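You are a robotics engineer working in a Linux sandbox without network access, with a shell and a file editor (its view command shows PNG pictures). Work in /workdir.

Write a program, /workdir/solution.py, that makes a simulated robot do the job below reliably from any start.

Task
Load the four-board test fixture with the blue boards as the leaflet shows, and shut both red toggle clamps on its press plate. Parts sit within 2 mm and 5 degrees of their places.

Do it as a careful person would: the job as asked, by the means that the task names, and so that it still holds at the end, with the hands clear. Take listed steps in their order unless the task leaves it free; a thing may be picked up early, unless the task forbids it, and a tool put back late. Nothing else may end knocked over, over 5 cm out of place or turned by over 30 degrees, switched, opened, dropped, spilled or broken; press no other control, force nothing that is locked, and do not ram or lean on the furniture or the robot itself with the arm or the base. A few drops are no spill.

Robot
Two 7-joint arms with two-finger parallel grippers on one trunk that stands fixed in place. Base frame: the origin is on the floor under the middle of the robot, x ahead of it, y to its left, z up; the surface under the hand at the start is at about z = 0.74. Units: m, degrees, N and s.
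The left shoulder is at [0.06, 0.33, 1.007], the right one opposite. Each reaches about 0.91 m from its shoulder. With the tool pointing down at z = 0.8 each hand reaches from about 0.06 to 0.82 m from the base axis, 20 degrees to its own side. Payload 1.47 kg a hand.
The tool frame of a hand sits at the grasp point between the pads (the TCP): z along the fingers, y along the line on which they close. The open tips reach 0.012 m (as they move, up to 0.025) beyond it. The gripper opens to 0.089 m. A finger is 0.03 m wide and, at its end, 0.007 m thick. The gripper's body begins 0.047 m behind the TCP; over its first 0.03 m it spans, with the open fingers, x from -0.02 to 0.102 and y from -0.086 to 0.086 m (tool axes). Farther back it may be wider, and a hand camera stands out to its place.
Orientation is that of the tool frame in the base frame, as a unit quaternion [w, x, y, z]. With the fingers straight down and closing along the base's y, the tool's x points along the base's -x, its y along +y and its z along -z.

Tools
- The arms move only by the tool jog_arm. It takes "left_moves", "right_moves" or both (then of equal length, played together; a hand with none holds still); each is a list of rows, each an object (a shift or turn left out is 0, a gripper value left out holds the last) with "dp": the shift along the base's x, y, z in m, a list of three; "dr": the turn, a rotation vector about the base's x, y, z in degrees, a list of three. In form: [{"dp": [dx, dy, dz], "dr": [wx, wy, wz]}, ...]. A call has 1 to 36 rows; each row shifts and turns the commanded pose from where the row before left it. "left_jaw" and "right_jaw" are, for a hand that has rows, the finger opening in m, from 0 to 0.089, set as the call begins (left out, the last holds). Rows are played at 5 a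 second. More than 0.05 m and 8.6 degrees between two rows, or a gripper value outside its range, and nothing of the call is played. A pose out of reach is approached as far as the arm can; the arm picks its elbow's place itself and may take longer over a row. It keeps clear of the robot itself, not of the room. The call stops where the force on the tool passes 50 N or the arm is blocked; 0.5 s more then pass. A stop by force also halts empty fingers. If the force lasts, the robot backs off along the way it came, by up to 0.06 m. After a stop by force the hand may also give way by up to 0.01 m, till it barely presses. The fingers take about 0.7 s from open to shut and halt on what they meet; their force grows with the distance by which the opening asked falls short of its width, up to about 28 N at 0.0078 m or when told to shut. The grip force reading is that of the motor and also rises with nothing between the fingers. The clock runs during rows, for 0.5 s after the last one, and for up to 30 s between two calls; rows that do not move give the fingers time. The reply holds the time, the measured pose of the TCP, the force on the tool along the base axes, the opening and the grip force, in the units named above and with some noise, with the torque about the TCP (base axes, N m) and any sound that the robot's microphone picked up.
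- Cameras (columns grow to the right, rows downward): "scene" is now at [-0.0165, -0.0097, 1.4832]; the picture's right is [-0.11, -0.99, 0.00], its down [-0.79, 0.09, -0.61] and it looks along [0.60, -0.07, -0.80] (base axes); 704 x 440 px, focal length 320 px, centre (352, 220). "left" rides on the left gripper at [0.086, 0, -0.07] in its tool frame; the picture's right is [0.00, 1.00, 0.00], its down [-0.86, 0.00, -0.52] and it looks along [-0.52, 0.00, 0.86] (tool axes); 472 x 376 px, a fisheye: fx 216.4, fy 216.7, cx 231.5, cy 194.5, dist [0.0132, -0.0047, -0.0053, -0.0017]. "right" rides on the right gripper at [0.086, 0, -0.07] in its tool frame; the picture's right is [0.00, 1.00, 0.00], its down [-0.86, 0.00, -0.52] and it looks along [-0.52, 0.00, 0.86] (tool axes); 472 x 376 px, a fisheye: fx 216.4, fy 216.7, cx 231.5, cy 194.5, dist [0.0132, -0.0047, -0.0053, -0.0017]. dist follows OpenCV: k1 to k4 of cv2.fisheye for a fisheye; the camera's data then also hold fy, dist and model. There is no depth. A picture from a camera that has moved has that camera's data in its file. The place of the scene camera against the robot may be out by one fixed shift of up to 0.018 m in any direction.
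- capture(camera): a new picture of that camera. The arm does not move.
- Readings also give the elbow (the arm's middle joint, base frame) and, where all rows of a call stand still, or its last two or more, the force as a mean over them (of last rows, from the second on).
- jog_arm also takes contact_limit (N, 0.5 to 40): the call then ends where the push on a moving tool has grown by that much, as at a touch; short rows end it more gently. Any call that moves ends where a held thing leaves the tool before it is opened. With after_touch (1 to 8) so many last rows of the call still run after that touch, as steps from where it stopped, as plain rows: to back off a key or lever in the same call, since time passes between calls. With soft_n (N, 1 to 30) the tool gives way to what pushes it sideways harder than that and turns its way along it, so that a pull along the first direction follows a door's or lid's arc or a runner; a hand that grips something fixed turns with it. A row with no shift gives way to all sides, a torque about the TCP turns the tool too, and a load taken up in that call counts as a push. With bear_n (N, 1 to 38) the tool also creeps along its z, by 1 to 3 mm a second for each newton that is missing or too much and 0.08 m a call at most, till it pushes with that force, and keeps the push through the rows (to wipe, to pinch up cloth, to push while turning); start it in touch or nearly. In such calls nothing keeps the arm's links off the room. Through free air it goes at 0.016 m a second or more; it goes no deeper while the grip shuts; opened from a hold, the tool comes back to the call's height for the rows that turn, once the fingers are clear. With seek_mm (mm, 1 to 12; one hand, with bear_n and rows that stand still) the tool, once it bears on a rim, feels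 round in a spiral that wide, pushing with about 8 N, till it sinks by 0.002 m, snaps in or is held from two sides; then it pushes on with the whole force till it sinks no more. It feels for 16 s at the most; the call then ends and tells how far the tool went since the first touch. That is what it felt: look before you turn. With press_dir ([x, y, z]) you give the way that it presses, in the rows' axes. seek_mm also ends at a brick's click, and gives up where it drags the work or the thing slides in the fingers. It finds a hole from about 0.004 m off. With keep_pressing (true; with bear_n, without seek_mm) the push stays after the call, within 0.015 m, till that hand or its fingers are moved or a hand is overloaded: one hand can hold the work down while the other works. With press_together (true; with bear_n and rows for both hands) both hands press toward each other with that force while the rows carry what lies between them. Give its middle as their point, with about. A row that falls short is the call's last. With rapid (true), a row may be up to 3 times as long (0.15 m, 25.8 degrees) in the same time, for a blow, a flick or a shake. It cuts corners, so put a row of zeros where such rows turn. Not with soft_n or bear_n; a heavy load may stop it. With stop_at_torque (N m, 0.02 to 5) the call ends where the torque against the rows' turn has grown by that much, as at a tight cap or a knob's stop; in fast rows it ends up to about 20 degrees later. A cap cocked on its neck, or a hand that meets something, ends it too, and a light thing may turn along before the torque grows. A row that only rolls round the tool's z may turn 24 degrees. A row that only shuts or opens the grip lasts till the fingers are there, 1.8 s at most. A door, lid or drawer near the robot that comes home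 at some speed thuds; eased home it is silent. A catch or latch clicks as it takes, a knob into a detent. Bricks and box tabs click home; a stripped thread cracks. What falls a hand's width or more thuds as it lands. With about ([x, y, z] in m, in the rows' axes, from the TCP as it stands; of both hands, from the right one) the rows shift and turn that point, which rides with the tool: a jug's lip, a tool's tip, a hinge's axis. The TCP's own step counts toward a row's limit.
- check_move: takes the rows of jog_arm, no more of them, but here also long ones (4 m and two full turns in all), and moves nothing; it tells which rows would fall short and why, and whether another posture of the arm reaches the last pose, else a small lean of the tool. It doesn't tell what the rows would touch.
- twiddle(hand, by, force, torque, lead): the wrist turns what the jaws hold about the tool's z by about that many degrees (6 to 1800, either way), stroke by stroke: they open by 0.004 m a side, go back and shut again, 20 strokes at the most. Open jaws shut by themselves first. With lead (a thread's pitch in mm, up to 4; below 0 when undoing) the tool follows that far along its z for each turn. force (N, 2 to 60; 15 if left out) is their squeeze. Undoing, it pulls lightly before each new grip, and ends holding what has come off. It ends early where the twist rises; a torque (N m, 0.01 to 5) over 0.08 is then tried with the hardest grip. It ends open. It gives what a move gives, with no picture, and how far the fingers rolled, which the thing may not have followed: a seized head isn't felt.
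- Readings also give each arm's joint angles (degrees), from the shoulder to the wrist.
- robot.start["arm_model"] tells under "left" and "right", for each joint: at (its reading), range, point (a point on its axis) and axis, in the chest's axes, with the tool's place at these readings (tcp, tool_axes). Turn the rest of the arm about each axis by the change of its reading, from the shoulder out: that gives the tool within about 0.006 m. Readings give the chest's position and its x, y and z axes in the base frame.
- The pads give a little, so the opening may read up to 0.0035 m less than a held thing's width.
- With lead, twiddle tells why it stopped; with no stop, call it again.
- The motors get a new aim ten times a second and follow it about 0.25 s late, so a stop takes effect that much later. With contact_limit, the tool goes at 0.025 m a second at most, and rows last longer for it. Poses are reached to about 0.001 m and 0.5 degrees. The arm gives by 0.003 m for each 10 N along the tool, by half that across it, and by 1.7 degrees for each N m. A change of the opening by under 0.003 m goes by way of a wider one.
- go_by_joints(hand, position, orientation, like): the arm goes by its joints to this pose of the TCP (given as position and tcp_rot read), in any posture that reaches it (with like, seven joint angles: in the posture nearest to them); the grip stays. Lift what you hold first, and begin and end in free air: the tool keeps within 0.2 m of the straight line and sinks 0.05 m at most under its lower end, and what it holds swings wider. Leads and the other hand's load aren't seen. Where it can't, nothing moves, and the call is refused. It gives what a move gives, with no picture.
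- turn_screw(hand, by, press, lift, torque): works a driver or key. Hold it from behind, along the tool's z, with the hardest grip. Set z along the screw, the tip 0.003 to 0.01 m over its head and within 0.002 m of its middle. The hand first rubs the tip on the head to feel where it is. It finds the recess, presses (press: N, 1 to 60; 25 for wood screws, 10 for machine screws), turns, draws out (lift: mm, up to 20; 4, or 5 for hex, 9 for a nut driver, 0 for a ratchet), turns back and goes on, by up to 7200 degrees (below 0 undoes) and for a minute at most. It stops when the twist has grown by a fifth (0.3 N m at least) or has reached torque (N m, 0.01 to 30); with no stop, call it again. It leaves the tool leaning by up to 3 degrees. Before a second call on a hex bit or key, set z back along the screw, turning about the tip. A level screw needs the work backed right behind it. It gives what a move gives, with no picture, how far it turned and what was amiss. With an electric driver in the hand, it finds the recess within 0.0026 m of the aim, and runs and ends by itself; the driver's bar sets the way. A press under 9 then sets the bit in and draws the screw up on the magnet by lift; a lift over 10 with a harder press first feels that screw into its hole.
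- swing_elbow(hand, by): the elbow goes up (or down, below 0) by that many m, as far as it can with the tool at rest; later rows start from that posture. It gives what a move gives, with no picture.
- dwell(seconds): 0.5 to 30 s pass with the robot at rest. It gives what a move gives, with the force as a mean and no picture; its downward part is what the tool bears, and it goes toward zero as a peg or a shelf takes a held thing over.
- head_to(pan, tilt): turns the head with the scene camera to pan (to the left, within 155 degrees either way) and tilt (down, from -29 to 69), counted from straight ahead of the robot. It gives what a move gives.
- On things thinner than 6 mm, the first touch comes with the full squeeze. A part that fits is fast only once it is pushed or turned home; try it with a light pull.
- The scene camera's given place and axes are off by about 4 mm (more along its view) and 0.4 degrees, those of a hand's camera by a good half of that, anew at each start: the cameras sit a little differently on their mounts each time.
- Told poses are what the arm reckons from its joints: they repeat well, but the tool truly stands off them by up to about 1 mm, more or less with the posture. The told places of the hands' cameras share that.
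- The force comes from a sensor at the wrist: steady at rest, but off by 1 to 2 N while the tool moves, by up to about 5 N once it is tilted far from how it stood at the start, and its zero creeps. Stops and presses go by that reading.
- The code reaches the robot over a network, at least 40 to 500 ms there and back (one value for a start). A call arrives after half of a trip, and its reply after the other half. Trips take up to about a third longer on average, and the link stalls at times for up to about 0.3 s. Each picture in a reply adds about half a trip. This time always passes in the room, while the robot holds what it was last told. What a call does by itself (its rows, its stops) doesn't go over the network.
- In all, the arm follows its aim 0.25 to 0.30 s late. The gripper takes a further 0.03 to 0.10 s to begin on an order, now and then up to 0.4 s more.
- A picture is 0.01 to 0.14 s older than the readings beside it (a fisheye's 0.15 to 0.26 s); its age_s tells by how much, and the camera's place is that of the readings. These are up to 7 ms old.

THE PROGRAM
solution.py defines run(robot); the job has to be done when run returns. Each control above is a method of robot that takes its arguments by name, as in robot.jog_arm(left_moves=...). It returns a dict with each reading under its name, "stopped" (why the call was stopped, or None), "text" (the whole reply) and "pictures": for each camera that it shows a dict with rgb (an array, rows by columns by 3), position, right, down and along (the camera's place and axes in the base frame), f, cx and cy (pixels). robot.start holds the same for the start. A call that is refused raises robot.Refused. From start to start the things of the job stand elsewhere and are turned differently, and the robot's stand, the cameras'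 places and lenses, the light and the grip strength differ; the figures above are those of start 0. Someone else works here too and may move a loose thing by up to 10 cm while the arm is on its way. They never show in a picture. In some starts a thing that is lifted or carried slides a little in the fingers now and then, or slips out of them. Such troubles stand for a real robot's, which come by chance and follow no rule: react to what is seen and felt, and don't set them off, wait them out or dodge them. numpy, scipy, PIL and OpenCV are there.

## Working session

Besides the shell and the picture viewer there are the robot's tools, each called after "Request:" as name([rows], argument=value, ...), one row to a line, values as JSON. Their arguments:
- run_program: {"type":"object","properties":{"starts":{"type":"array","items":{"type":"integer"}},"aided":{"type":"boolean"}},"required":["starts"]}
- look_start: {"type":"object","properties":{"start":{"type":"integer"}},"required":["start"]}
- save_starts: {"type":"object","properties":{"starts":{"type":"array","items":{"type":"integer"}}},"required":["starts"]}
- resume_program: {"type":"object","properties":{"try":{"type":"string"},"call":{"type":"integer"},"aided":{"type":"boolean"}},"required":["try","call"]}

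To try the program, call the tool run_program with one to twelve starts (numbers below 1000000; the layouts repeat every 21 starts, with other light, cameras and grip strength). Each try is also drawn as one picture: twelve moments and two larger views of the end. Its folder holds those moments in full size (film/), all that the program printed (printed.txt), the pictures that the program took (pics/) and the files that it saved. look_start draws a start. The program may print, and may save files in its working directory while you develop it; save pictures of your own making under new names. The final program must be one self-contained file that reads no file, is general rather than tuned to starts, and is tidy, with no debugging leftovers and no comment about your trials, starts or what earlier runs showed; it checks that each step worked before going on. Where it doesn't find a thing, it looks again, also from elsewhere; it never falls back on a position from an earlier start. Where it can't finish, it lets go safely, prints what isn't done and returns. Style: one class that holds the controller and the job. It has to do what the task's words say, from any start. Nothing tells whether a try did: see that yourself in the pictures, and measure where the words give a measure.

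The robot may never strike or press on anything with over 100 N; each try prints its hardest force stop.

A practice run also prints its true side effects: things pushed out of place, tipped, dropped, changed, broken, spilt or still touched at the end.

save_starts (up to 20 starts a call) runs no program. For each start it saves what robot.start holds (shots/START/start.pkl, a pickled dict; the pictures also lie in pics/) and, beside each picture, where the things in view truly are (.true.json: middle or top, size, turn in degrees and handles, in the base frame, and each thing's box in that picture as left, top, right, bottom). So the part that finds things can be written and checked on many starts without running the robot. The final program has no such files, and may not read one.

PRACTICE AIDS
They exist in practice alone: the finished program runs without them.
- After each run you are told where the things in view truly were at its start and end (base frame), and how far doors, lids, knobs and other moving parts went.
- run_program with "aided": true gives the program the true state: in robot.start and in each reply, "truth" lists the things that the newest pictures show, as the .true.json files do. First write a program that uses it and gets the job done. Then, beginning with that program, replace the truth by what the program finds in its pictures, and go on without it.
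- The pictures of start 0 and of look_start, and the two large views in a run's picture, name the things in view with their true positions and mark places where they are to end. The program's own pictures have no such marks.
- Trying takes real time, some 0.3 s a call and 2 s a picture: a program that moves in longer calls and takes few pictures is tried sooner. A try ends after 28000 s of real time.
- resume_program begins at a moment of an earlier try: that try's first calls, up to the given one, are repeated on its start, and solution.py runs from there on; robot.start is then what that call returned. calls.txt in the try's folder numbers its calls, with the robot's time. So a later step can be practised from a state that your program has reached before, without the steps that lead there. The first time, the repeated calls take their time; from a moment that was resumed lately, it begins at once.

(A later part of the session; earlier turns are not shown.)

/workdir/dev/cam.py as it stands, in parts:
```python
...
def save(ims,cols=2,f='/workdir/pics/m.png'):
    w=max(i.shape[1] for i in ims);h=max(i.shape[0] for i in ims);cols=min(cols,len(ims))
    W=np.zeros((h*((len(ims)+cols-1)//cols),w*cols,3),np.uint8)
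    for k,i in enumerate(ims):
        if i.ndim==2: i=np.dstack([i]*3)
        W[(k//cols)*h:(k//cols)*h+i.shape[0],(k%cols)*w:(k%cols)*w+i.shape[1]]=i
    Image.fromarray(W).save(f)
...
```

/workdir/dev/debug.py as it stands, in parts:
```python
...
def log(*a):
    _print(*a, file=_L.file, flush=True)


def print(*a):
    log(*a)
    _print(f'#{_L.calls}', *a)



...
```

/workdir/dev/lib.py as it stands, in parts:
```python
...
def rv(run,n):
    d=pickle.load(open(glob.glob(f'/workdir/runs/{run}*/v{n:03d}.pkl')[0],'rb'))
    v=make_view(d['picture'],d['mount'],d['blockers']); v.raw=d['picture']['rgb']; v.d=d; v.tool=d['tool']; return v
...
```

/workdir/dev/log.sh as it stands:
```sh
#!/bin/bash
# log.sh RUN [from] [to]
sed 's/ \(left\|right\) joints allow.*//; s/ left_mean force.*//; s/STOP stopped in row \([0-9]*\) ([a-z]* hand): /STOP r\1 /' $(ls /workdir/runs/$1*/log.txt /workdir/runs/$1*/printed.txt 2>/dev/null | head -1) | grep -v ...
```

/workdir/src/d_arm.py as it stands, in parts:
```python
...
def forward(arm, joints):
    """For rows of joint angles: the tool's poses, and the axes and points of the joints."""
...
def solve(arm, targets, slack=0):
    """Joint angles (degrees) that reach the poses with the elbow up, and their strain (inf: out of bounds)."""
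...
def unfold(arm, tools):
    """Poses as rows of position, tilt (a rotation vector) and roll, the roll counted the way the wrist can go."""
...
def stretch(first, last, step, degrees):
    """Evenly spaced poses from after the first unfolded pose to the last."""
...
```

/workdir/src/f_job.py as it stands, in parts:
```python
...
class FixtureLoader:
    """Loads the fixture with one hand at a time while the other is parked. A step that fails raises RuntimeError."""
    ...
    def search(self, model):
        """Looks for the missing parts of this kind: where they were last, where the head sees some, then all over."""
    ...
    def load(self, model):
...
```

```bash
cd /workdir && cat dev/lib.py dev/ov.py dev/t_plan.py; python - <<'E'
import pickle,numpy as np
s=pickle.load(open('shots/0/start.pkl','rb'))
print(s.keys())
for h in ('left','right'):
    print(h, s['arm_model'][h])
E
```

```text
import sys,pickle,glob,os,time,json; sys.path.insert(0,'/workdir/dev')
for _f in sorted(glob.glob('/workdir/src/*.py')): exec(compile(open(_f).read(),_f,'exec'))
from cam import save,grid
from base import qmat
np.set_printoptions(precision=4,suppress=True,linewidth=170)
def getview(n,hand,mount=np.eye(4)):
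    p=pickle.load(open('runs/'+n+'.pkl','rb')); r=p['reading']
    tool=pose(r[hand+'_position'],qmat(r[hand+'_tcp_rot']))
    v=make_view(p,mount,placed(tool,finger_boxes(r[hand+'_grip_width'])+PALM,0.003)); v.raw=p['rgb']; v.tool=tool; return v
def draw(model,frame,view,sc=3,crop=True,reach=1.5,blockers=(),im=None):
    m=match_edges(model,frame,view,reach,blockers); px=project(view,apply(frame,m.points)); miss=((px-m.pixels)*m.across).sum(1)
    if im is None: im=cv2.resize((255*np.clip(view.rgb*0.5,0,1)**0.8).astype(np.uint8),None,fx=sc,fy=sc,interpolation=cv2.INTER_CUBIC)
    for p,s,d in zip(px,m.strength,miss):
        c=(0,255,0) if s>0.2 and abs(d)<0.8 else (255,255,0) if s>0.2 else (255,0,0)
        cv2.circle(im,tuple(int(round(((a+.5)*sc-.5)*16)) for a in p),14,c,-1,cv2.LINE_AA,4)
    if crop and len(px):
        g=10 if crop is True else crop
        lo=np.maximum((px.min(0)-g)*sc,0).astype(int); hi=((px.max(0)+g)*sc).astype(int); im=im[lo[1]:hi[1],lo[0]:hi[0]]
    return im
def show(f): return f'{np.round(f[:3,3]*1e3,1)} yaw {heading(f):.2f} lean {lean(f):.2f}'
def wire(view,boxes,sc=2,im=None,col=(0,255,255)):
    if im is None: im=cv2.resize((255*np.clip(view.rgb*0.5,0,1)**0.8).astype(np.uint8),None,fx=sc,fy=sc,interpolation=cv2.INTER_CUBIC)
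    for m,h in boxes:
        for i,a in enumerate(CORNERS):
            for b in CORNERS[i+1:]:
                if (a!=b).sum()==1:
                    P=apply(m,(a+np.linspace(0,1,20)[:,None]*(b-a))*h); P=P[apply(inverse(view.frame),P)[:,2]>0.02]
                    if len(P)>1: cv2.polylines(im,[np.clip(((project(view,P)+.5)*sc-.5)*16,-1e6,1e6).astype(np.int32)],False,col,1,cv2.LINE_AA,4)
    return im
def truth(s):
    th={}
    for c in ['scene','left','right']:
        for t in json.load(open(f'/workdir/shots/{s}/pics/000_{c}.true.json'))['things']: th[(t['name'],tuple(t['centre']))]=t
    return list(th.values())
MODELS={m.name:m for m in (FIXTURE,HOLDER,POST,NEST,BOARD,PLATE,LEVER)}
def rv(run,n):
    d=pickle.load(open(glob.glob(f'/workdir/runs/{run}*/v{n:03d}.pkl')[0],'rb'))
    v=make_view(d['picture'],d['mount'],d['blockers']); v.raw=d['picture']['rgb']; v.d=d; v.tool=d['tool']; return v
def rfits(run): return pickle.load(open(glob.glob(f'/workdir/runs/{run}*/fits.pkl')[0],'rb'))
def overlay(run,n,sc=2):
    v=rv(run,n); im=cv2.resize((255*np.clip(v.rgb*0.5,0,1)**0.8).astype(np.uint8),None,fx=sc,fy=sc,interpolation=cv2.INTER_CUBIC)
    for name,ns,fr,q,bl in rfits(run):
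        if ns==[n]: im=draw(MODELS[name],fr,v,sc,False,blockers=bl,im=im)
    cv2.putText(im,str(n),(5,25),0,.8,(255,255,0),2)
    return im
def loader(run,n,start=0,hand=None):
    """A FixtureLoader in the state of saved view n."""
    v=rv(run,n); st=pickle.load(open(f'/workdir/shots/{start}/start.pkl','rb'))
    L=FixtureLoader(SimpleNamespace(start=st)); L.fixture=v.d['fixture']; L.hand=hand or v.d['camera']
    L.things=[SimpleNamespace(model=MODELS[m],frame=f,seat=s) for m,f,s in v.d['things']]
    L.tools={h:PARKING[h] for h in HANDS}
    if v.tool is not None: L.tools[v.d['camera']]=v.tool
    L.tool=lambda hand=None: L.tools[hand or L.hand]
    return L,v
exec(open('/workdir/dev/lib.py').read())
a=sys.argv[1:]; run,sc,cols=a[0],float(a[1]),int(a[2])
save([overlay(run,int(n),sc)[:int(330*sc)] for n in a[3:]],cols)
exec(open('dev/lib.py').read())
def setup(s):
    st=pickle.load(open(f'shots/{s}/start.pkl','rb')); T=truth(s)
    L=FixtureLoader(SimpleNamespace(start=st))
    pv=np.mean([np.array(t['pivot'])+(0,-.135 if 'first' in t['name'] else .135,0) for t in T if 'toggle' in t['name']],0); L.fixture=shift(pv[0],pv[1],.782)@turn('z',-90)
    h=L.fixture[:2,3]+(.12,-.3); L.things.append(SimpleNamespace(model=HOLDER,frame=shift(*h,.74)@turn('z',90),seat=None))
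    for d in (.025,-.025): L.things.append(SimpleNamespace(model=POST,frame=shift(h[0],h[1]+d,.744),seat=None))
    for t in T:
        m={'timer board':BOARD,'probe nest':NEST,'press plate':PLATE}.get(t['name'])
        if m: L.things.append(SimpleNamespace(model=m,frame=shift(*t['centre'][:2],.74 if m is not BOARD else t['centre'][2]-.009)@turn('z',t['yaw']),seat=None))
    return L
if __name__=='__main__':
  for s in map(int,sys.argv[1:]):
    L=setup(s); out=f'{s} {L.fixture[:2,3].round(2)}: '; t0=time.time()
    for m in (POST,NEST,BOARD,PLATE):
        free=list(range(len(m.seats)))
        for th in L.known(m):
            fr=free[:1] if m is POST else free
            p=L.plan(th,[L.fixture@m.seats[k] for k in fr],m.entry)
            if p is None: out+=f' {m.name}:NONE'; k=free[0]
            else: k=fr[p.goal]; L.hand=p.hand; out+=f' {m.name.split()[-1][:2]}{k}{p.hand[0]}[{p.cost:.1f} t{p.grasp.tilt}]'
            free.remove(k); th.frame=L.fixture@m.seats[k]
    print(out,round(time.time()-t0,1),flush=True)
dict_keys(['stopped', 'text', 'time', 'left_position', 'left_tcp_rot', 'left_contact_force', 'left_wrist_torque', 'left_grip_width', 'left_grip_force', 'left_joint angles', 'left_elbow', 'right_position', 'right_tcp_rot', 'right_contact_force', 'right_wrist_torque', 'right_grip_width', 'right_grip_force', 'right_joint angles', 'right_elbow', 'chest position', 'chest axes', 'head pan, tilt', 'pictures', 'arm_model'])
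left {'at': [37.7, -11.25, 0.57, 101.79, 0.2, 89.29, -141.74], 'range': [[-175.0, 175.0], [-116.0, 118.0], [-175.0, 175.0], [-3.0, 181.0], [-175.0, 175.0], [-95.0, 178.0], [-175.0, 175.0]], 'point': [[0.06, 0.33, 0.0], [0.06, 0.33, 0.0], [0.0148, 0.365, 0.2874], [0.0552, 0.3331, 0.2976], [0.3246, 0.1204, 0.3719], [0.3246, 0.1204, 0.3719], [0.3844, 0.073, 0.2751]], 'axis': [[0.0, 0.0, -1.0], [0.6116, 0.7912, 0.0], [0.1544, -0.1193, -0.9808], [0.6193, 0.7852, 0.0019], [-0.7852, 0.6192, 0.0094], [0.6193, 0.7852, -0.0016], [-0.0014, 0.0031, 1.0]], 'slides': [False, False, False, False, False, False, False], 'tcp': [0.3846, 0.0726, 0.1253], 'tool_axes': [[-1.0, 0.0, -0.0014], [0.0, 1.0, -0.0031], [0.0014, -0.0031, -1.0]]}
right {'at': [63.69, -32.41, -24.52, 116.95, -12.88, 92.98, -138.07], 'range': [[-175.0, 175.0], [-116.0, 118.0], [-175.0, 175.0], [-3.0, 181.0], [-175.0, 175.0], [-95.0, 178.0], [-175.0, 175.0]], 'point': [[0.06, -0.33, 0.0], [0.06, -0.33, 0.0], [-0.0096, -0.4708, 0.2474], [0.0278, -0.4443, 0.273], [0.2908, -0.2311, 0.3662], [0.2908, -0.2311, 0.3662], [0.3473, -0.1803, 0.2693]], 'axis': [[0.0, 0.0, 1.0], [-0.8964, 0.4433, 0.0], [-0.2376, -0.4805, 0.8442], [-0.6603, 0.7173, 0.2224], [0.7428, 0.6675, 0.0521], [-0.6684, 0.7438, -0.0002], [0.0002, -0.0001, -1.0]], 'slides': [False, False, False, False, False, False, False], 'tcp': [0.3474, -0.1803, 0.1195], 'tool_axes': [[-1.0, -0.0003, -0.0002], [-0.0003, 1.0, -0.0001], [0.0002, -0.0001, -1.0]]}
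```

```bash
cd /workdir && cat > dev/t2.py <<'E'
exec(open('dev/lib.py').read())
import re
st=pickle.load(open('shots/0/start.pkl','rb'))
L=FixtureLoader(SimpleNamespace(start=st)); arm=L.arms['right']
for run in ('010_start10','010_start11','010_start16'):
    print(run)
    for line in open(f'runs/{run}/log.txt'):
        m=re.search(r'#(\d+) t\S+ (\w+) r .* j\[([-\d ]+)\](.*)',line)
        if m:
            j=np.array(m.group(3).split(),float); fr,ax,pt=forward(arm,np.radians(j)[None]); pt=pt[0]; ax=ax[0]
            corner=pt[3]+(pt[4]-pt[3])-ax[4]*((pt[4]-pt[3])@ax[4])
            b='blocked' in m.group(4)
            if b or min(pt[3,1],corner[1],pt[2,1])<-0.40: print(m.group(1),j,'p2',pt[2].round(3),'elbow',pt[3].round(3),'corner',corner.round(3),'wrist',pt[4].round(3),'ax',ax[3].round(2),'BLOCKED' if b else '')
E
python dev/t2.py; ls runs/010_start10/film
```

```text
010_start10
47 [ 52. -23. -33. 127. -12.  68.  34.] p2 [-0.01  -0.42   1.277] elbow [ 0.037 -0.406  1.294] corner [ 0.064 -0.412  1.366] wrist [ 0.361 -0.274  1.266] ax [-0.35  0.91  0.21] BLOCKED
48 [ 46. -26. -29. 129. -13.  71.  31.] p2 [-0.029 -0.423  1.27 ] elbow [ 0.018 -0.411  1.291] corner [ 0.043 -0.418  1.363] wrist [ 0.347 -0.29   1.272] ax [-0.33  0.92  0.21] BLOCKED
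49 [ 42. -27. -25. 130. -12.  72.  28.] p2 [-0.039 -0.419  1.268] elbow [ 0.007 -0.407  1.29 ] corner [ 0.031 -0.414  1.363] wrist [ 0.337 -0.288  1.275] ax [-0.33  0.93  0.19] BLOCKED
50 [ 36. -30. -22. 131. -11.  74.  25.] p2 [-0.059 -0.416  1.261] elbow [-0.013 -0.407  1.285] corner [ 0.008 -0.416  1.359] wrist [ 0.323 -0.306  1.285] ax [-0.28  0.94  0.19] BLOCKED
51 [ 31. -32. -19. 133. -11.  76.  21.] p2 [-0.073 -0.41   1.256] elbow [-0.028 -0.403  1.282] corner [-0.009 -0.412  1.356] wrist [ 0.311 -0.314  1.284] ax [-0.25  0.95  0.17] BLOCKED
52 [ 30. -37. -20. 134. -12.  80.  17.] p2 [-0.093 -0.418  1.241] elbow [-0.05  -0.414  1.271] corner [-0.035 -0.427  1.346] wrist [ 0.292 -0.336  1.295] ax [-0.23  0.95  0.21] BLOCKED
53 [ 25. -38. -17. 135. -11.  82.  14.] p2 [-0.104 -0.406  1.238] elbow [-0.061 -0.404  1.269] corner [-0.048 -0.415  1.344] wrist [ 0.283 -0.339  1.296] ax [-0.2   0.96  0.18] BLOCKED
54 [ 23. -42. -19. 135. -12.  86.  10.] p2 [-0.12  -0.407  1.225] elbow [-0.08  -0.408  1.258] corner [-0.071 -0.424  1.333] wrist [ 0.265 -0.367  1.307] ax [-0.15  0.96  0.22] 
010_start11
124 [ 54. -40. -34. 133. -21.  82.  15.] p2 [-0.051 -0.483  1.232] elbow [-0.007 -0.473  1.26 ] corner [ 0.015 -0.493  1.331] wrist [ 0.31  -0.325  1.286] ax [-0.42  0.83  0.36] BLOCKED
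010_start16
43 [-28.  46.  40.  94.  19.  26. -73.] p2 [ 0.246 -0.429  1.211] elbow [ 0.287 -0.413  1.182] corner [ 0.34  -0.437  1.232] wrist [ 0.588 -0.32   1.028] ax [-0.03  0.89  0.46] BLOCKED
44 [-27.  45.  39.  93.  26.  28. -81.] p2 [ 0.245 -0.424  1.214] elbow [ 0.285 -0.408  1.185] corner [ 0.337 -0.431  1.238] wrist [ 0.591 -0.319  1.037] ax [-0.04  0.89  0.45] BLOCKED
45 [-26.  45.  36.  92.  32.  30. -88.] p2 [ 0.246 -0.421  1.214] elbow [ 0.287 -0.406  1.184] corner [ 0.338 -0.43   1.237] wrist [ 0.595 -0.331  1.033] ax [-0.02  0.91  0.42] BLOCKED
46 [-28.  46.  37.  91.  32.  31. -91.] p2 [ 0.246 -0.429  1.211] elbow [ 0.287 -0.415  1.181] corner [ 0.337 -0.441  1.234] wrist [ 0.598 -0.346  1.033] ax [0.01 0.9  0.43] BLOCKED
47 [-29.  47.  38.  91.  33.  31. -92.] p2 [ 0.247 -0.434  1.207] elbow [ 0.288 -0.42   1.177] corner [ 0.338 -0.447  1.229] wrist [ 0.598 -0.349  1.027] ax [0.01 0.89 0.45] 
48 [-25.  45.  34.  90.  38.  33. -95.] p2 [ 0.248 -0.418  1.214] elbow [ 0.288 -0.404  1.184] corner [ 0.338 -0.427  1.238] wrist [ 0.601 -0.339  1.038] ax [-0.01  0.92  0.4 ] BLOCKED
49 [-26.  46.  34.  90.  38.  32. -95.] p2 [ 0.249 -0.423  1.211] elbow [ 0.289 -0.41   1.179] corner [ 0.34  -0.434  1.233] wrist [ 0.601 -0.348  1.029] ax [0.01 0.92 0.4 ] 
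51 [-26.  51.  34.  90.  38.  29. -99.] p2 [ 0.265 -0.43   1.192] elbow [ 0.302 -0.416  1.158] corner [ 0.356 -0.442  1.206] wrist [ 0.601 -0.348  0.986] ax [0.05 0.9  0.43] 
52 [-26.  51.  34.  90.  38.  29. -99.] p2 [ 0.265 -0.43   1.192] elbow [ 0.302 -0.416  1.158] corner [ 0.356 -0.442  1.206] wrist [ 0.601 -0.348  0.986] ax [0.05 0.9  0.43] 
53 [-26.  46.  34.  90.  38.  32. -95.] p2 [ 0.249 -0.423  1.211] elbow [ 0.289 -0.41   1.179] corner [ 0.34  -0.434  1.233] wrist [ 0.601 -0.348  1.029] ax [0.01 0.92 0.4 ] 
00_0s.png
01_9s.png
02_33s.png
03_57s.png
04_72s.png
05_85s.png
06_91s.png
07_104s.png
08_118s.png
09_140s.png
10_160s.png
11_168s.png
```

View /workdir/runs/010_start10/film.png

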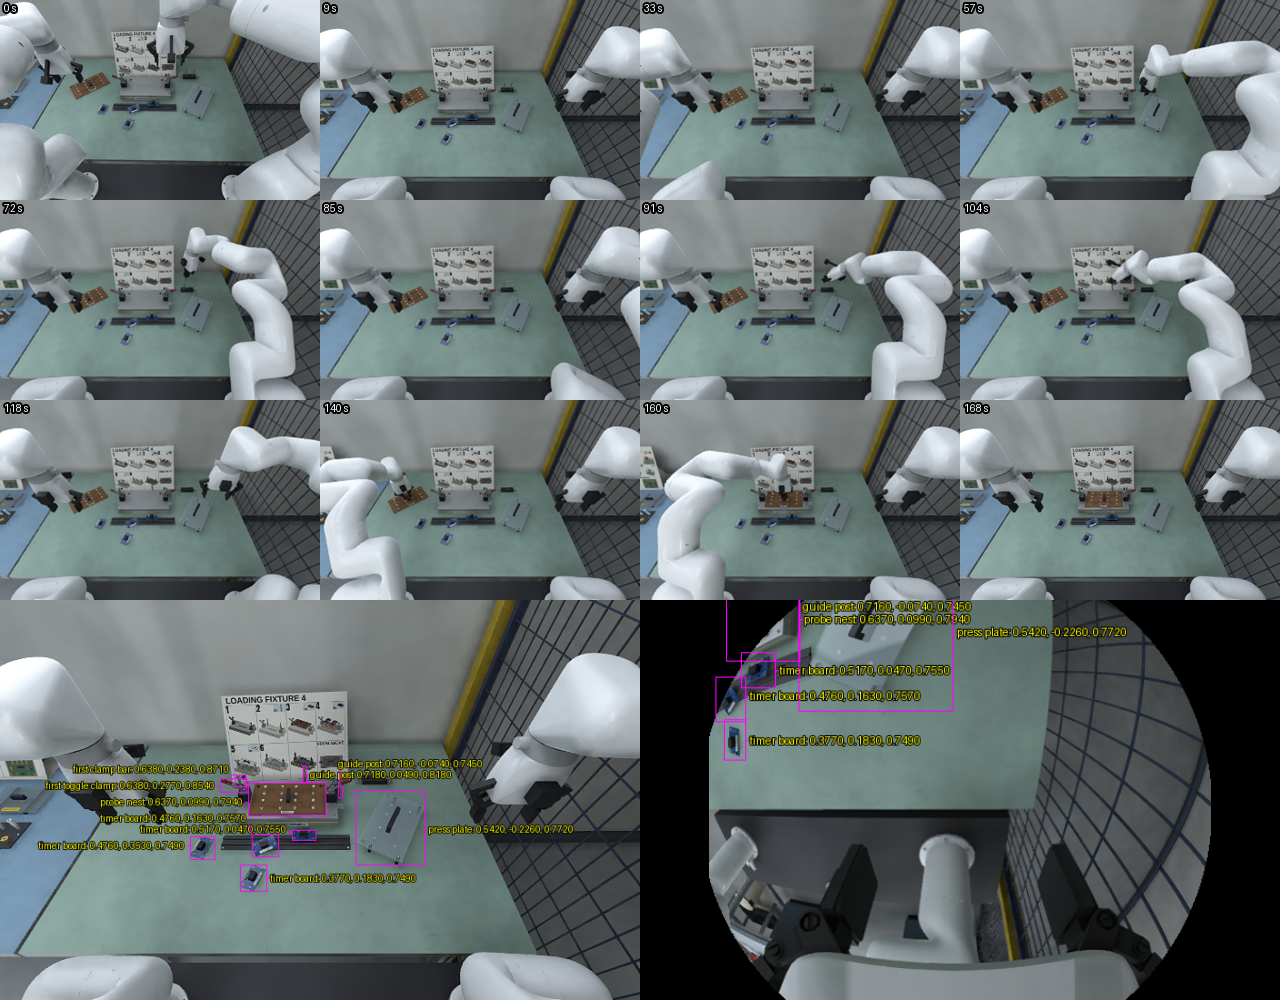

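```bash
cd /workdir && sed -n 1,14p runs/010_start10/calls.txt | cut -c1-400; sed -n 40,47p runs/010_start10/calls.txt | cut -c1-300; grep -h " j\[" runs/010_start10/log.txt | sed -n 1,40p | sed 's/ w[0-9.]* F\[[^]]*\]//' | cut -c1-130
```

```text
1 4.0 s go_by_joints
2 7.6 s go_by_joints
3 8.8 s head_to
4 9.0 s capture
5 13.3 s jog_arm
6 13.5 s capture
7 17.4 s jog_arm
8 17.6 s capture
9 21.9 s jog_arm
10 22.1 s capture
11 32.5 s jog_arm
12 34.2 s go_by_joints
13 38.3 s jog_arm
14 38.5 s capture
40 101.4 s jog_arm
41 104.2 s jog_arm
42 105.7 s jog_arm
43 107.9 s jog_arm
44 108.0 s capture
45 111.7 s jog_arm
46 111.9 s capture
47 115.8 s jog_arm
  #1 t4.0 go_ l r0 {'hand': 'left'} -> [ 339.6  350.1 1059.4] j[ -4 -39   0 136   0  84  -4]
  #2 t7.6 go_ r r0 {'hand': 'right'} -> [ 339.9 -350.4 1060. ] j[ -4 -39   0 135   0  84  -4]
  #3 t8.8 hea l r0 {'pan': 0, 'tilt': 48} -> [ 339.7  350.1 1059.6] j[ -4 -39   0 136   0  84  -4]
  #5 t13.3 jog l r13 {'left_jaw': 0.089} -> [594.2 121.3 950.9] j[  4  11  18 112  -5  43  34]
  #7 t17.4 jog l r14 {'left_jaw': 0.089} -> [608.8 135.4 895. ] j[ -6  18  27 113 -13  36 -53]
  #9 t21.9 jog l r16 {'left_jaw': 0.089} -> [649.9 103.8 939.8] j[  -5   39   39   74  -25   75 -137]
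  #11 t32.5 jog l r24 {'left_jaw': 0.089} -> [ 339.9  349.8 1060.7] j[-38 -44  22 135  16  87 -22]
  #12 t34.2 go_ l r0 {'hand': 'left'} -> [ 340.   350.2 1060. ] j[ -4 -39   0 136   0  84  -4]
  #13 t38.3 jog r r17 {'right_jaw': 0.089} -> [599.4  74.6 951.9] j[ 20  32  22  83 -15  53  39]
  #15 t42.4 jog r r14 {'right_jaw': 0.089} -> [618.7  59.1 894.4] j[  8  40  35  85 -29  48 -46]
  #17 t46.4 jog r r14 {'right_jaw': 0.089} -> [616.2  76.4 936.6] j[   2   45   52   78  -41   60 -129]
  #19 t57.3 jog r r36 {'right_jaw': 0.026} -> [ 601.  -149.8  896.3] j[ -2  19  21 108  -5  46  71]
  #20 t62.0 jog r r20 {'right_jaw': 0.026} -> [ 758.6 -229.8  856.7] j[  6  52   2  59   2  65 140]
  #22 t65.3 jog r r12 {'contact_limit': 6} -> [ 757.9 -226.1  812.1] j[  6  54   2  62   3  59 141]
  #23 t66.6 jog r r2 {'right_jaw': 0} -> [ 757.8 -226.1  812. ] j[  6  54   2  62   3  59 141]
  #24 t68.5 jog r r6 {} -> [ 758.2 -225.9  857.5] j[  5  52   4  59   0  64 143]
  #25 t71.7 jog r r12 {} -> [ 743.2 -176.8  909.5] j[ 4 49 14 57 -9 70 80]
  #26 t73.8 jog r r6 {'right_jaw': 0.014} -> [ 743.2 -176.6  910. ] j[ 4 49 14 57 -9 70 80] heard=thud
  #27 t75.1 jog r r3 {} -> [ 743.7 -176.2  949.3] j[ 6 49 14 50 -8 77 80]
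  #28 t77.1 jog r r6 {'right_jaw': 0.089} -> [ 704.1 -186.1  929. ] j[ -3  30  19  89 -13  48  68]
  #30 t80.9 jog r r14 {'right_jaw': 0.089} -> [ 705.2 -183.3  968.5] j[-13  31  34  85 -21  55 -18]
  #32 t84.7 jog r r14 {'right_jaw': 0.089} -> [ 340.6 -349.9 1058.9] j[-32 -42  19 135  13  86 -19]
  #33 t86.1 go_ r r0 {'hand': 'right'} -> [ 340.  -349.9 1060.2] j[ -4 -39   0 135   0  84  -4]
  #35 t91.3 jog r r17 {'right_jaw': 0.026} -> [ 755.6 -180.7  860.5] j[  1  41   6  86  52  39 -93]
  #37 t94.6 jog r r12 {'contact_limit': 6} -> [ 755.  -181.2  815.3] j[  0  46   8  86  55  35 -98]
  #38 t96.1 jog r r2 {'right_jaw': 0} -> [ 755.1 -181.   815.5] j[  0  46   8  86  55  35 -98]
  #39 t98.0 jog r r6 {} -> [ 754.9 -181.1  860.3] j[  0  41   7  87  52  38 -94]
  #40 t101.4 jog r r9 {} -> [716.6  41.3 884.3] j[ 20  45   7  78  44  34 -78]
  #41 t104.2 jog r r6 {'right_jaw': 0.014} -> [716.6  41.5 884.3] j[ 20  45   7  78  44  34 -78]
  #42 t105.7 jog r r4 {} -> [717.   42.3 924.2] j[ 20  42   6  77  42  37 -74]
  #43 t107.9 jog r r7 {'right_jaw': 0.089} -> [678.1  21.9 929.6] j[ 40  40 -16  72  12  54 -36]
  #45 t111.7 jog r r14 {'right_jaw': 0.089} -> [679.3  13.8 968.1] j[ 49  42 -32  67  24  62  48]
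  #47 t115.8 jog r r17 {'right_jaw': 0.089} -> [ 449.1 -232.1 1028.6] j[ 52 -23 -33 127 -12  68  34] STOP stopped in row 12 (right
  #48 t117.9 jog r r7 {'right_jaw': 0.089} -> [ 431.8 -247.8 1031.1] j[ 46 -26 -29 129 -13  71  31] STOP stopped in row 3 (right h
  #49 t120.1 jog r r7 {'right_jaw': 0.089} -> [ 421.4 -258.8 1033.9] j[ 42 -27 -25 130 -12  72  28] STOP stopped in row 3 (right h
  #50 t122.3 jog r r6 {'right_jaw': 0.089} -> [ 407.8 -274.1 1037.9] j[ 36 -30 -22 131 -11  74  25] STOP stopped in row 3 (right h
  #51 t124.5 jog r r5 {'right_jaw': 0.089} -> [ 392.3 -293.1 1042. ] j[ 31 -32 -19 133 -11  76  21] STOP stopped in row 3 (right h
  #52 t126.0 jog r r5 {'right_jaw': 0.089} -> [ 370.3 -317.  1049.8] j[ 30 -37 -20 134 -12  80  17] STOP stopped in row 3 (right h
  #53 t128.8 jog r r4 {'right_jaw': 0.089} -> [ 360.  -324.2 1049.6] j[ 25 -38 -17 135 -11  82  14] STOP stopped in row 3 (right h
  #54 t130.5 jog r r3 {'right_jaw': 0.089} -> [ 340.  -350.1 1060.4] j[ 23 -42 -19 135 -12  86  10] hardest press of base, trunk o
```

```bash
cd /workdir && cat > dev/t3.py <<'E'
exec(open('dev/lib.py').read())
import re
from scipy.optimize import least_squares
st=pickle.load(open('shots/0/start.pkl','rb'))
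L=FixtureLoader(SimpleNamespace(start=st))
data=[]
for f in sorted(glob.glob('runs/009*/log.txt')+glob.glob('runs/010*/log.txt')):
    last={}
    for line in open(f):
        m=re.search(r'#(\d+) t\S+ (\w+) (\w) r(\d+) .* j\[([-\d ]+)\](.*)',line)
        if m:
            h='left' if m.group(3)=='l' else 'right'; j=np.array(m.group(5).split(),float)
            if m.group(2)=='jog' and h in last and np.abs(j-last[h]).max()>25 and 'STOP' not in line:
                arm=L.arms[h]; a,b=forward(arm,np.radians([last[h],j]))[0]
                u=unfold(arm,[a,b]); rows=stretch(u[0],u[1],0.035,8)
                if len(rows)+1>=int(m.group(4)): data.append((h,last[h],j,rows))
            last[h]=j
print(len(data))
def sim(d,w,k=0):
    h,j0,j1,rows=d; arm=L.arms[h]; q=np.radians(j0)[None].copy()
    for t in rows:
        for _ in range(2):
            fr,ax,pt=forward(arm,q)
            miss=np.r_[t[:3,3]-fr[0,:3,3],0.3*Rotation.from_matrix(t[:3,:3]@fr[0,:3,:3].T).as_rotvec()]
            J=np.c_[np.cross(ax[0],fr[0,:3,3]-pt[0]),0.3*ax[0]].T*w
            q[0]+=w*(J.T@np.linalg.solve(J@J.T+1e-5*np.eye(6),miss))
    return np.degrees(q[0])
for d in data[:40]:
    print(d[0][0],d[1],d[2],sim(d,np.ones(7)).round(0)-d[2])
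pickle.dump(data,open('dev/ikdata.pkl','wb'))
E
python dev/t3.py
```

```text
8
r [ 20.  42.   6.  77.  42.  37. -74.] [ 40.  40. -16.  72.  12.  54. -36.] [ 1.  0. -1.  0.  1.  0.  0.]
r [  8.  46.   6.  73. -40.  58.  93.] [  6.  48.  25.  67. -31.  62.  45.] [0. 0. 0. 0. 0. 0. 0.]
l [ 42.  13.  -7. 106.   2.  61. 119.] [ 36. -45. -27. 134. -19.  88.  18.] [-1.  0.  1.  0.  1.  0. -1.]
l [  23.   20.   30.  121.  -14.   43. -104.] [  18.   43.   26.   80.  -20.   62. -130.] [ 1.  0. -1.  0.  1.  0.  0.]
l [ 18.  22.  17. 114.  -9.  46. -66.] [ 17.  40.  12.  79.  -9.  63. -63.] [0. 0. 0. 0. 0. 0. 0.]
l [ 39.  42.  12.  81. -10.  58. 154.] [ 33.  45.  17.  74. -13.  64. 121.] [0. 0. 1. 0. 0. 0. 0.]
l [  12.   43.   19.   76.  -22.   54. -143.] [ 36.  16. -24. 120.  16.  45.  92.] [0. 0. 0. 0. 0. 0. 0.]
r [ 11.   4.  23. 117.  -2.  58. 122.] [  8. -40.  -9. 136.  -6.  84.   2.] [ 2.  0. -1.  0. -1.  0.  1.]
```

```bash
cd /workdir && for r in runs/009_start* runs/010_start*; do echo "== $r"; f=$r/log.txt; grep -n -i "left the tool\|slipped\|no longer\|heard=thud" $f | grep -v "jaw': 0.0[0-9]*} .*thud" | sed 's/; the commanded.*//; s/ j\[[-0-9 ]*\]//' | cut -c1-170; done; grep -h "DROP\|TRUTH" runs/010_start*/log.txt | grep -v "TRUTH.*probe nest.*press plate" | awk '/DROP/{print; getline; print substr($0,1,330)}' | grep -A1 "board" | head -70
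```

```text
== runs/009_start1
== runs/009_start2
== runs/009_start3
== runs/009_start4
== runs/009_start5
== runs/009_start6
== runs/010_start10
== runs/010_start11
176:  #68 t167.7 jog l r9 {} -> [479.4 -33.  864.7] w0.0 F[1.6, 0.7, -0.5] STOP stopped in row 9 (left hand): the held thing left the tool
177:the board slipped out of the fingers
== runs/010_start12
== runs/010_start13
124:the probe nest is no longer where it was
== runs/010_start14
== runs/010_start15
== runs/010_start16
== runs/010_start7
249:the board is no longer where it was
== runs/010_start8
276:the press plate is no longer where it was
== runs/010_start9
101:  #39 t110.0 jog r r14 {} -> [ 766.2 -165.   881.5] w0.0 F[-0.9, 1.8, 0.4] STOP stopped in row 12 (right hand): the held thing left the tool
102:the guide post slipped out of the fingers
DROP board [668.  100.8 813.7] yaw -90.44 lean 0.19
TRUTH [('timer board', [0.376, 0.02, 0.749], 102.0, 0), ('timer board', [0.493, 0.226, 0.758], 128.0, 0), ('timer board', [0.674, -0.175, 0.749], 9.0, 0), ('timer board', [0.669, 0.103, 0.802], -90.0, 0)]
DROP board [577.5 102.  812.3] yaw -90.07 lean 0.21
TRUTH [('timer board', [0.532, 0.104, 0.761], -90.0, 42), ('timer board', [0.493, 0.226, 0.758], 128.0, 0), ('timer board', [0.674, -0.175, 0.749], 9.0, 0), ('timer board', [0.669, 0.103, 0.802], -90.0, 0)]
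DROP board [486.7  20.  812.4] yaw -104.08 lean 1.51
TRUTH [('timer board', [0.532, 0.104, 0.761], -90.0, 42), ('timer board', [0.48, 0.022, 0.758], -106.0, 0), ('timer board', [0.674, -0.175, 0.749], 9.0, 0), ('timer board', [0.669, 0.103, 0.802], -90.0, 0)]
DROP board [577.7  -2.  827.7] yaw -89.80 lean 0.09
TRUTH [('timer board', [0.532, 0.104, 0.761], -90.0, 42), ('timer board', [0.48, 0.022, 0.758], -106.0, 0), ('timer board', [0.602, -0.001, 0.805], -90.0, 26), ('timer board', [0.669, 0.103, 0.802], -90.0, 0)]
DROP press plate [568.6  50.6 822.2] yaw -90.15 lean 0.18
--
DROP board [572.6 -52.2 812.5] yaw -88.05 lean 0.08
TRUTH [('timer board', [0.412, 0.133, 0.749], 120.0, 0), ('timer board', [0.571, -0.05, 0.8], -90.0, 26), ('timer board', [0.497, 0.036, 0.758], -105.0, 0), ('timer board', [0.436, -0.072, 0.749], 91.0, 0)]
DROP board [634.9  48.9 827.8] yaw -93.31 lean 0.28
TRUTH [('timer board', [0.412, 0.133, 0.749], 120.0, 0), ('timer board', [0.571, -0.05, 0.8], -90.0, 26), ('timer board', [0.632, 0.05, 0.805], -93.0, 12), ('timer board', [0.436, -0.072, 0.749], 91.0, 0)]
DROP board [607.4  51.  811.6] yaw -90.47 lean 0.32
TRUTH [('timer board', [0.412, 0.133, 0.749], 120.0, 0), ('timer board', [0.571, -0.05, 0.8], -90.0, 26), ('timer board', [0.639, 0.05, 0.806], -90.0, 12), ('timer board', [0.606, 0.053, 0.804], -90.0, 5)]
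DROP board [504.   62.4 827.1] yaw 44.32 lean 8.08
TRUTH [('timer board', [0.514, 0.058, 0.757], 30.0, 11), ('timer board', [0.571, -0.05, 0.8], -90.0, 26), ('timer board', [0.639, 0.05, 0.806], -90.0, 12), ('timer board', [0.606, 0.053, 0.804], -90.0, 5)]
DROP press plate [504.1 -92.7 819.3] yaw -111.53 lean 0.04
--
DROP board [516.    1.4 814.2] yaw -90.36 lean 0.08
TRUTH [('timer board', [0.369, -0.008, 0.749], 162.0, 0), ('timer board', [0.493, -0.137, 0.758], 11.0, 0), ('timer board', [0.462, -0.23, 0.755], -10.0, 9), ('timer board', [0.526, 0.0, 0.754], -89.0, 14)]
DROP board [668.9   2.3 812.8] yaw -90.39 lean 0.44
TRUTH [('timer board', [0.669, 0.002, 0.802], -90.0, 0), ('timer board', [0.493, -0.137, 0.758], 11.0, 0), ('timer board', [0.462, -0.23, 0.755], -10.0, 9), ('timer board', [0.526, 0.0, 0.754], -89.0, 14)]
DROP board [ 527.7 -128.9  811.9] yaw -20.25 lean 0.13
TRUTH [('timer board', [0.669, 0.002, 0.802], -90.0, 0), ('timer board', [0.484, -0.127, 0.758], -30.0, 0), ('timer board', [0.462, -0.23, 0.755], -10.0, 9), ('timer board', [0.526, 0.0, 0.754], -89.0, 14)]
DROP board [ 507.  -167.3  832.8] yaw -50.65 lean 7.46
TRUTH [('timer board', [0.669, 0.002, 0.802], -90.0, 0), ('timer board', [0.482, -0.126, 0.758], -31.0, 0), ('timer board', [0.514, -0.169, 0.758], -34.0, 14), ('timer board', [0.526, 0.0, 0.754], -89.0, 14)]
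DROP press plate [596.  -48.4 821.5] yaw -89.68 lean 0.29
--
DROP board [657.1 102.  812.9] yaw -90.08 lean 0.31
TRUTH [('timer board', [0.657, 0.101, 0.802], -90.0, 0), ('timer board', [0.41, -0.005, 0.749], 149.0, 0), ('timer board', [0.549, 0.052, 0.758], 47.0, 0), ('timer board', [0.526, -0.088, 0.757], 77.0, 16)]
DROP board [545.8  36.1 812.2] yaw 8.61 lean 0.44
TRUTH [('timer board', [0.657, 0.101, 0.802], -90.0, 0), ('timer board', [0.41, -0.005, 0.749], 149.0, 0), ('timer board', [0.548, 0.033, 0.758], 11.0, 0), ('timer board', [0.526, -0.088, 0.757], 77.0, 16)]
DROP board [466.3  26.6 812.5] yaw -175.96 lean 3.09
TRUTH [('timer board', [0.657, 0.101, 0.802], -90.0, 0), ('timer board', [0.465, 0.028, 0.749], -172.0, 0), ('timer board', [0.548, 0.033, 0.758], 11.0, 0), ('timer board', [0.526, -0.088, 0.757], 77.0, 16)]
DROP board [576.6 -65.8 836. ] yaw 122.88 lean 15.10
TRUTH [('timer board', [0.657, 0.101, 0.802], -90.0, 0), ('timer board', [0.465, 0.028, 0.749], -172.0, 0), ('timer board', [0.548, 0.033, 0.758], 11.0, 0), ('timer board', [0.574, -0.071, 0.754], 90.0, 14)]
DROP press plate [575.8  19.3 820.1] yaw -89.81 lean 0.24
--
DROP board [459.8 -56.4 812.4] yaw -88.31 lean 0.13
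TRUTH [('timer board', [0.346, -0.063, 0.749], -176.0, 0), ('timer board', [0.382, 0.027, 0.749], 108.0, 0), ('timer board', [0.489, -0.079, 0.761], 33.0, 17), ('timer board', [0.444, -0.055, 0.751], -115.0, 6)]
DROP board [668.4   1.3 812.9] yaw -90.12 lean 0.21
TRUTH [('timer board', [0.67, 0.001, 0.802], -90.0, 0), ('timer board', [0.382, 0.027, 0.749], 108.0, 0), ('timer board', [0.489, -0.079, 0.761], 33.0, 17), ('timer board', [0.444, -0.055, 0.751], -115.0, 6)]
DROP board [509.9 -85.6 822.2] yaw 6.79 lean 11.15
TRUTH [('timer board', [0.67, 0.001, 0.802], -90.0, 0), ('timer board', [0.382, 0.027, 0.749], 108.0, 0), ('timer board', [0.512, -0.099, 0.757], -13.0, 13), ('timer board', [0.437, -0.057, 0.75], -120.0, 3)]
DROP board [486.7 -57.6 828.9] yaw -111.64 lean 1.25
TRUTH [('timer board', [0.67, 0.001, 0.802], -90.0, 0), ('timer board', [0.306, 0.001, 0.749], 104.0, 0), ('timer board', [0.513, -0.101, 0.758], -13.0, 0), ('timer board', [0.471, -0.061, 0.757], -139.0, 12)]
DROP press plate [555.6 -50.1 821.6] yaw -89.54 lean 0.22
--
DROP board [626.6   0.1 813.1] yaw -89.48 lean 0.04
TRUTH [('timer board', [0.549, 0.062, 0.758], 21.0, 0), ('timer board', [0.577, -0.002, 0.751], -86.0, 167), ('timer board', [0.57, -0.175, 0.756], -109.0, 12), ('timer board', [0.486, -0.216, 0.75], 114.0, 4)]
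DROP board [ 543.1 -178.7  813.5] yaw -89.43 lean 0.22
TRUTH [('timer board', [0.549, 0.062, 0.758], 21.0, 0), ('timer board', [0.577, -0.002, 0.751], -86.0, 167), ('timer board', [0.572, -0.174, 0.755], -106.0, 12), ('timer board', [0.502, -0.187, 0.753], -77.0, 9)]
DROP board [686.  -71.2 828. ] yaw -69.01 lean 1.71
TRUTH [('timer board', [0.686, -0.082, 0.808], -71.0, 18), ('timer board', [0.577, -0.002, 0.751], -86.0, 167), ('timer board', [0.572, -0.174, 0.755], -106.0, 12), ('timer board', [0.502, -0.187, 0.753], -77.0, 9)]
DROP board [699.2 -25.1 818.2] yaw -89.92 lean 0.06
TRUTH [('timer board', [0.716, -0.091, 0.806], -89.0, 17), ('timer board', [0.577, -0.002, 0.751], -86.0, 167), ('timer board', [0.698, -0.019, 0.807], -90.0, 20), ('timer board', [0.502, -0.187, 0.753], -77.0, 9)]
DROP press plate [462.5 -65.9 821.1] yaw -82.44 lean 0.93grep: runs/009_start1/log.txt: No such file or directory
grep: runs/009_start2/log.txt: No such file or directory
grep: runs/009_start3/log.txt: No such file or directory
grep: runs/009_start4/log.txt: No such file or directory
grep: runs/009_start5/log.txt: No such file or directory
grep: runs/009_start6/log.txt: No such file or directory
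```

```bash
cd /workdir && for r in runs/009_start* runs/008_start0; do echo "== $r"; f=$r/printed.txt; grep -n -i "left the tool\|slipped\|no longer" $f | sed 's/; the commanded.*//; s/ j\[[-0-9 ]*\]//' | cut -c1-170; done; W=170 dev/log.sh 010_start9 34 48; grep -h "DROP\|TRUTH" runs/010_start*/log.txt | grep -A1 "DROP guide\|DROP press\|DROP probe" | cut -c1-200 | grep -v '^--' | sed "s/('guide post', //g; s/('press plate', //; s/ yaw.*lean/ lean/" | paste - - 
```

```text
== runs/009_start1
271:the board is no longer where it was
== runs/009_start2
192:the board is no longer where it was
292:  #106 t241.5 jog r r29 {} -> [558.   11.6 868.1] w0.0 F[1.0, -0.3, 0.4] STOP stopped in row 12 (right hand): the held thing left the tool
293:the board slipped out of the fingers
== runs/009_start3
133:the probe nest slipped out of the fingers
298:  #112 t255.0 jog r r22 {} -> [ 548.3 -103.   865.9] w0.0 F[0.6, 0.6, -0.2] STOP stopped in row 15 (right hand): the held thing left the tool
299:the board slipped out of the fingers
== runs/009_start4
328:  #126 t262.6 jog r r27 {} -> [ 441.4 -251.3  881.7] w0.0 F[-0.2, 1.9, -0.3] STOP stopped in row 15 (right hand): the held thing left the tool
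329:the press plate slipped out of the fingers
== runs/009_start5
135:the probe nest is no longer where it was
== runs/009_start6
== runs/008_start0
 #34 t99.2 jog r r17 {'right_jaw': 0.026} -> [ 806.4 -424.9 859.3] w25.5 F[-0.2, -0.1, 0.2]
 #35 picture v12 right
 fit post holder v[12] q0.93 n50 [ 808.4 -400.5 739.6] yaw 90.29 lean 0.02 moved [-0.2 0.1 -0.1] [ 0. 0. -0.2]
 #36 t103.1 jog r r12 {'contact_limit': 6} -> [ 806.5 -425.1 813.9] w25.5 F[-0.2, -0.1, 0.2]
 #37 t104.8 jog r r2 {'right_jaw': 0} -> [ 806.6 -425.1 814.2] w10.0 F[-0.2, 0.2, 0.2]
 #38 t106.9 jog r r6 {} -> [ 806.4 -425.2 859.3] w10.0 F[0.0, 0.2, -0.1]
 #39 t110.0 jog r r14 {} -> [ 766.2 -165. 881.5] w0.0 F[-0.9, 1.8, 0.4] STOP r12 the held thing left the tool; the commanded pose is now the measured one stopped in row 1
the guide post slipped out of the fingers
== recover (call 39)
== install guide post (call 39)
== search post holder (call 39)
no guide post was found
== recover (call 39)
== install guide post (call 39)
== search post holder (call 39)
no guide post was found
== recover (call 39)
== install guide post (call 39)
== search post holder (call 39)
no guide post was found
== recover (call 39)
== install guide post (call 39)
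== search post holder (call 39)
no guide post was found
== recover (call 39)
== install guide post (call 39)
== search post holder (call 39)
no guide post was found
== recover (call 39)
== install guide post (call 39)
== search post holder (call 39)
no guide post was found
== recover (call 39)
not every guide post is in its place
 #40 t114.8 jog r r19 {'right_jaw': 0.089} -> [ 340.7 -354.9 1061. ] w88.7 F[-0.1, -0.1, 0.1]
 #41 picture v13 scene
TRUTH [('guide post', [0.752, -0.234, 0.818], 101.0, 0), ('guide post', [0.797, -0.274, 0.745], -22.0, 90), ('probe nest', [0.556, 0.28, 0.752], 132.0, 0), ('timer board'
cpu 14.620385099
DROP guide post [ 750.7 -178.   841.4] lean 7.04	TRUTH [[0.761, -0.174, 0.781], 89.0, 7), [0.716, -0.074, 0.745], 90.0, 90)]
DROP guide post [718.9  46.7 812.3] lean 0.39	TRUTH [[0.718, 0.049, 0.818], 112.0, 0), [0.716, -0.074, 0.745], 90.0, 90), ('probe nest', [0.637, 0.099, 0.794], -90.0, 0), ('timer board', [0.377, 0.183, 0.749], 159.0,
DROP guide post [689.8 -55.3 812.2] lean 0.07	TRUTH [[0.69, -0.056, 0.8], 99.0, 0), [0.758, -0.275, 0.78], 90.0, 0)]
DROP guide post [ 713.3 -113.   814.6] lean 17.41	TRUTH [[0.69, -0.056, 0.8], 99.0, 0), [0.736, -0.162, 0.745], -14.0, 90)]
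DROP press plate [568.6  50.6 822.2] lean 0.18	TRUTH [[0.543, 0.039, 0.806], -93.0, 40)]
DROP guide post [ 734.6 -251.   842.5] lean 0.76	TRUTH [[0.758, -0.275, 0.78], 90.0, 0), [0.735, -0.251, 0.776], 69.0, 0)]
DROP guide post [ 736.5 -206.9  812.1] lean 8.74	TRUTH [[0.78, -0.217, 0.745], 77.0, 90), [0.735, -0.251, 0.776], 69.0, 0)]
DROP press plate [504.1 -92.7 819.3] lean 0.04	TRUTH [[0.502, -0.094, 0.797], -105.0, 15)]
DROP guide post [ 729.2 -277.3  842.5] lean 0.62	TRUTH [[0.758, -0.325, 0.78], 90.0, 0), [0.73, -0.28, 0.776], 55.0, 0)]
DROP guide post [ 716.6 -101.4  811.8] lean 1.53	TRUTH [[0.719, -0.103, 0.818], 111.0, 0), [0.73, -0.28, 0.776], 55.0, 0)]
DROP press plate [596.  -48.4 821.5] lean 0.29	TRUTH [[0.58, -0.05, 0.813], -91.0, 13)]
DROP guide post [ 779.6 -181.9  842.1] lean 0.18	TRUTH [[0.808, -0.225, 0.78], 90.0, 0), [0.78, -0.181, 0.776], 95.0, 0)]
DROP guide post [786.7 -99.2 827.2] lean 0.44	TRUTH [[0.779, -0.056, 0.745], -1.0, 90), [0.78, -0.181, 0.776], 95.0, 0)]
DROP press plate [575.8  19.3 820.1] lean 0.24	TRUTH [[0.542, 0.044, 0.78], -87.0, 7)]
DROP guide post [ 750.1 -137.5  842.2] lean 0.08	TRUTH [[0.808, -0.275, 0.78], 90.0, 0), [0.749, -0.137, 0.818], 103.0, 0)]
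DROP guide post [752.8  35.4 812.8] lean 0.70	TRUTH [[0.734, 0.005, 0.787], 148.0, 90), [0.749, -0.137, 0.818], 103.0, 0)]
DROP guide post [ 729.  -280.8  841.8] lean 0.76	TRUTH [[0.758, -0.325, 0.78], 90.0, 0), [0.732, -0.28, 0.776], 48.0, 0)]
DROP guide post [700.3 -13.6 811.6] lean 0.98	TRUTH [[0.701, -0.014, 0.818], 126.0, 0), [0.732, -0.28, 0.776], 48.0, 0)]
DROP press plate [555.6 -50.1 821.6] lean 0.22	TRUTH [[0.545, -0.055, 0.803], -81.0, 31)]
DROP guide post [ 785.5 -269.2  812.8] lean 0.21	TRUTH [[0.786, -0.269, 0.776], 94.0, 0), [0.808, -0.375, 0.78], 90.0, 0)]
DROP guide post [ 764.2 -200.9  812.6] lean 14.51	TRUTH [[0.786, -0.269, 0.776], 94.0, 0), [0.812, -0.124, 0.745], 0.0, 90)]
DROP press plate [462.5 -65.9 821.1] lean 0.93	TRUTH [[0.469, -0.074, 0.774], -82.0, 1)]
DROP guide post [ 751.7 -233.1  811.8] lean 0.02	TRUTH [[0.752, -0.234, 0.818], 101.0, 0), [0.808, -0.425, 0.78], 90.0, 0)]
```

```bash
cd /workdir && cat > dev/drops.py <<'E'
exec(open('dev/lib.py').read())
import re
def drops():
    out=[]
    for f in sorted(glob.glob('runs/010*/log.txt')):
        run=f.split('/')[1]; cur=None
        for line in open(f):
            if line.startswith('DROP'):
                m=re.match(r'DROP (.*) \[(.*)\] yaw',line); cur=dict(run=run,name=m.group(1),at=np.array(m.group(2).split(),float)/1e3,views=[])
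            m=re.search(r'picture v(\d+) (\w+)',line)
            if m and cur: cur['views'].append(int(m.group(1)))
            if line.startswith('TRUTH') and cur:
                out.append(cur); cur=None
    return out
if __name__=='__main__':
    D=[d for d in drops() if d['name']=='guide post']
    ims=[]
    for d in D:
        for n in d['views'][:1]:
            v=rv(d['run'],n); im=cv2.resize(np.asarray(v.raw)[20:270,90:390],None,fx=1.3,fy=1.3,interpolation=cv2.INTER_CUBIC); cv2.putText(im,f"{d['run'][9:]}:{n}",(5,20),0,.6,(255,255,0),2); ims.append(im)
    print(len(ims)); save(ims[:16],4)
E
python dev/drops.py
```

```text
17
```

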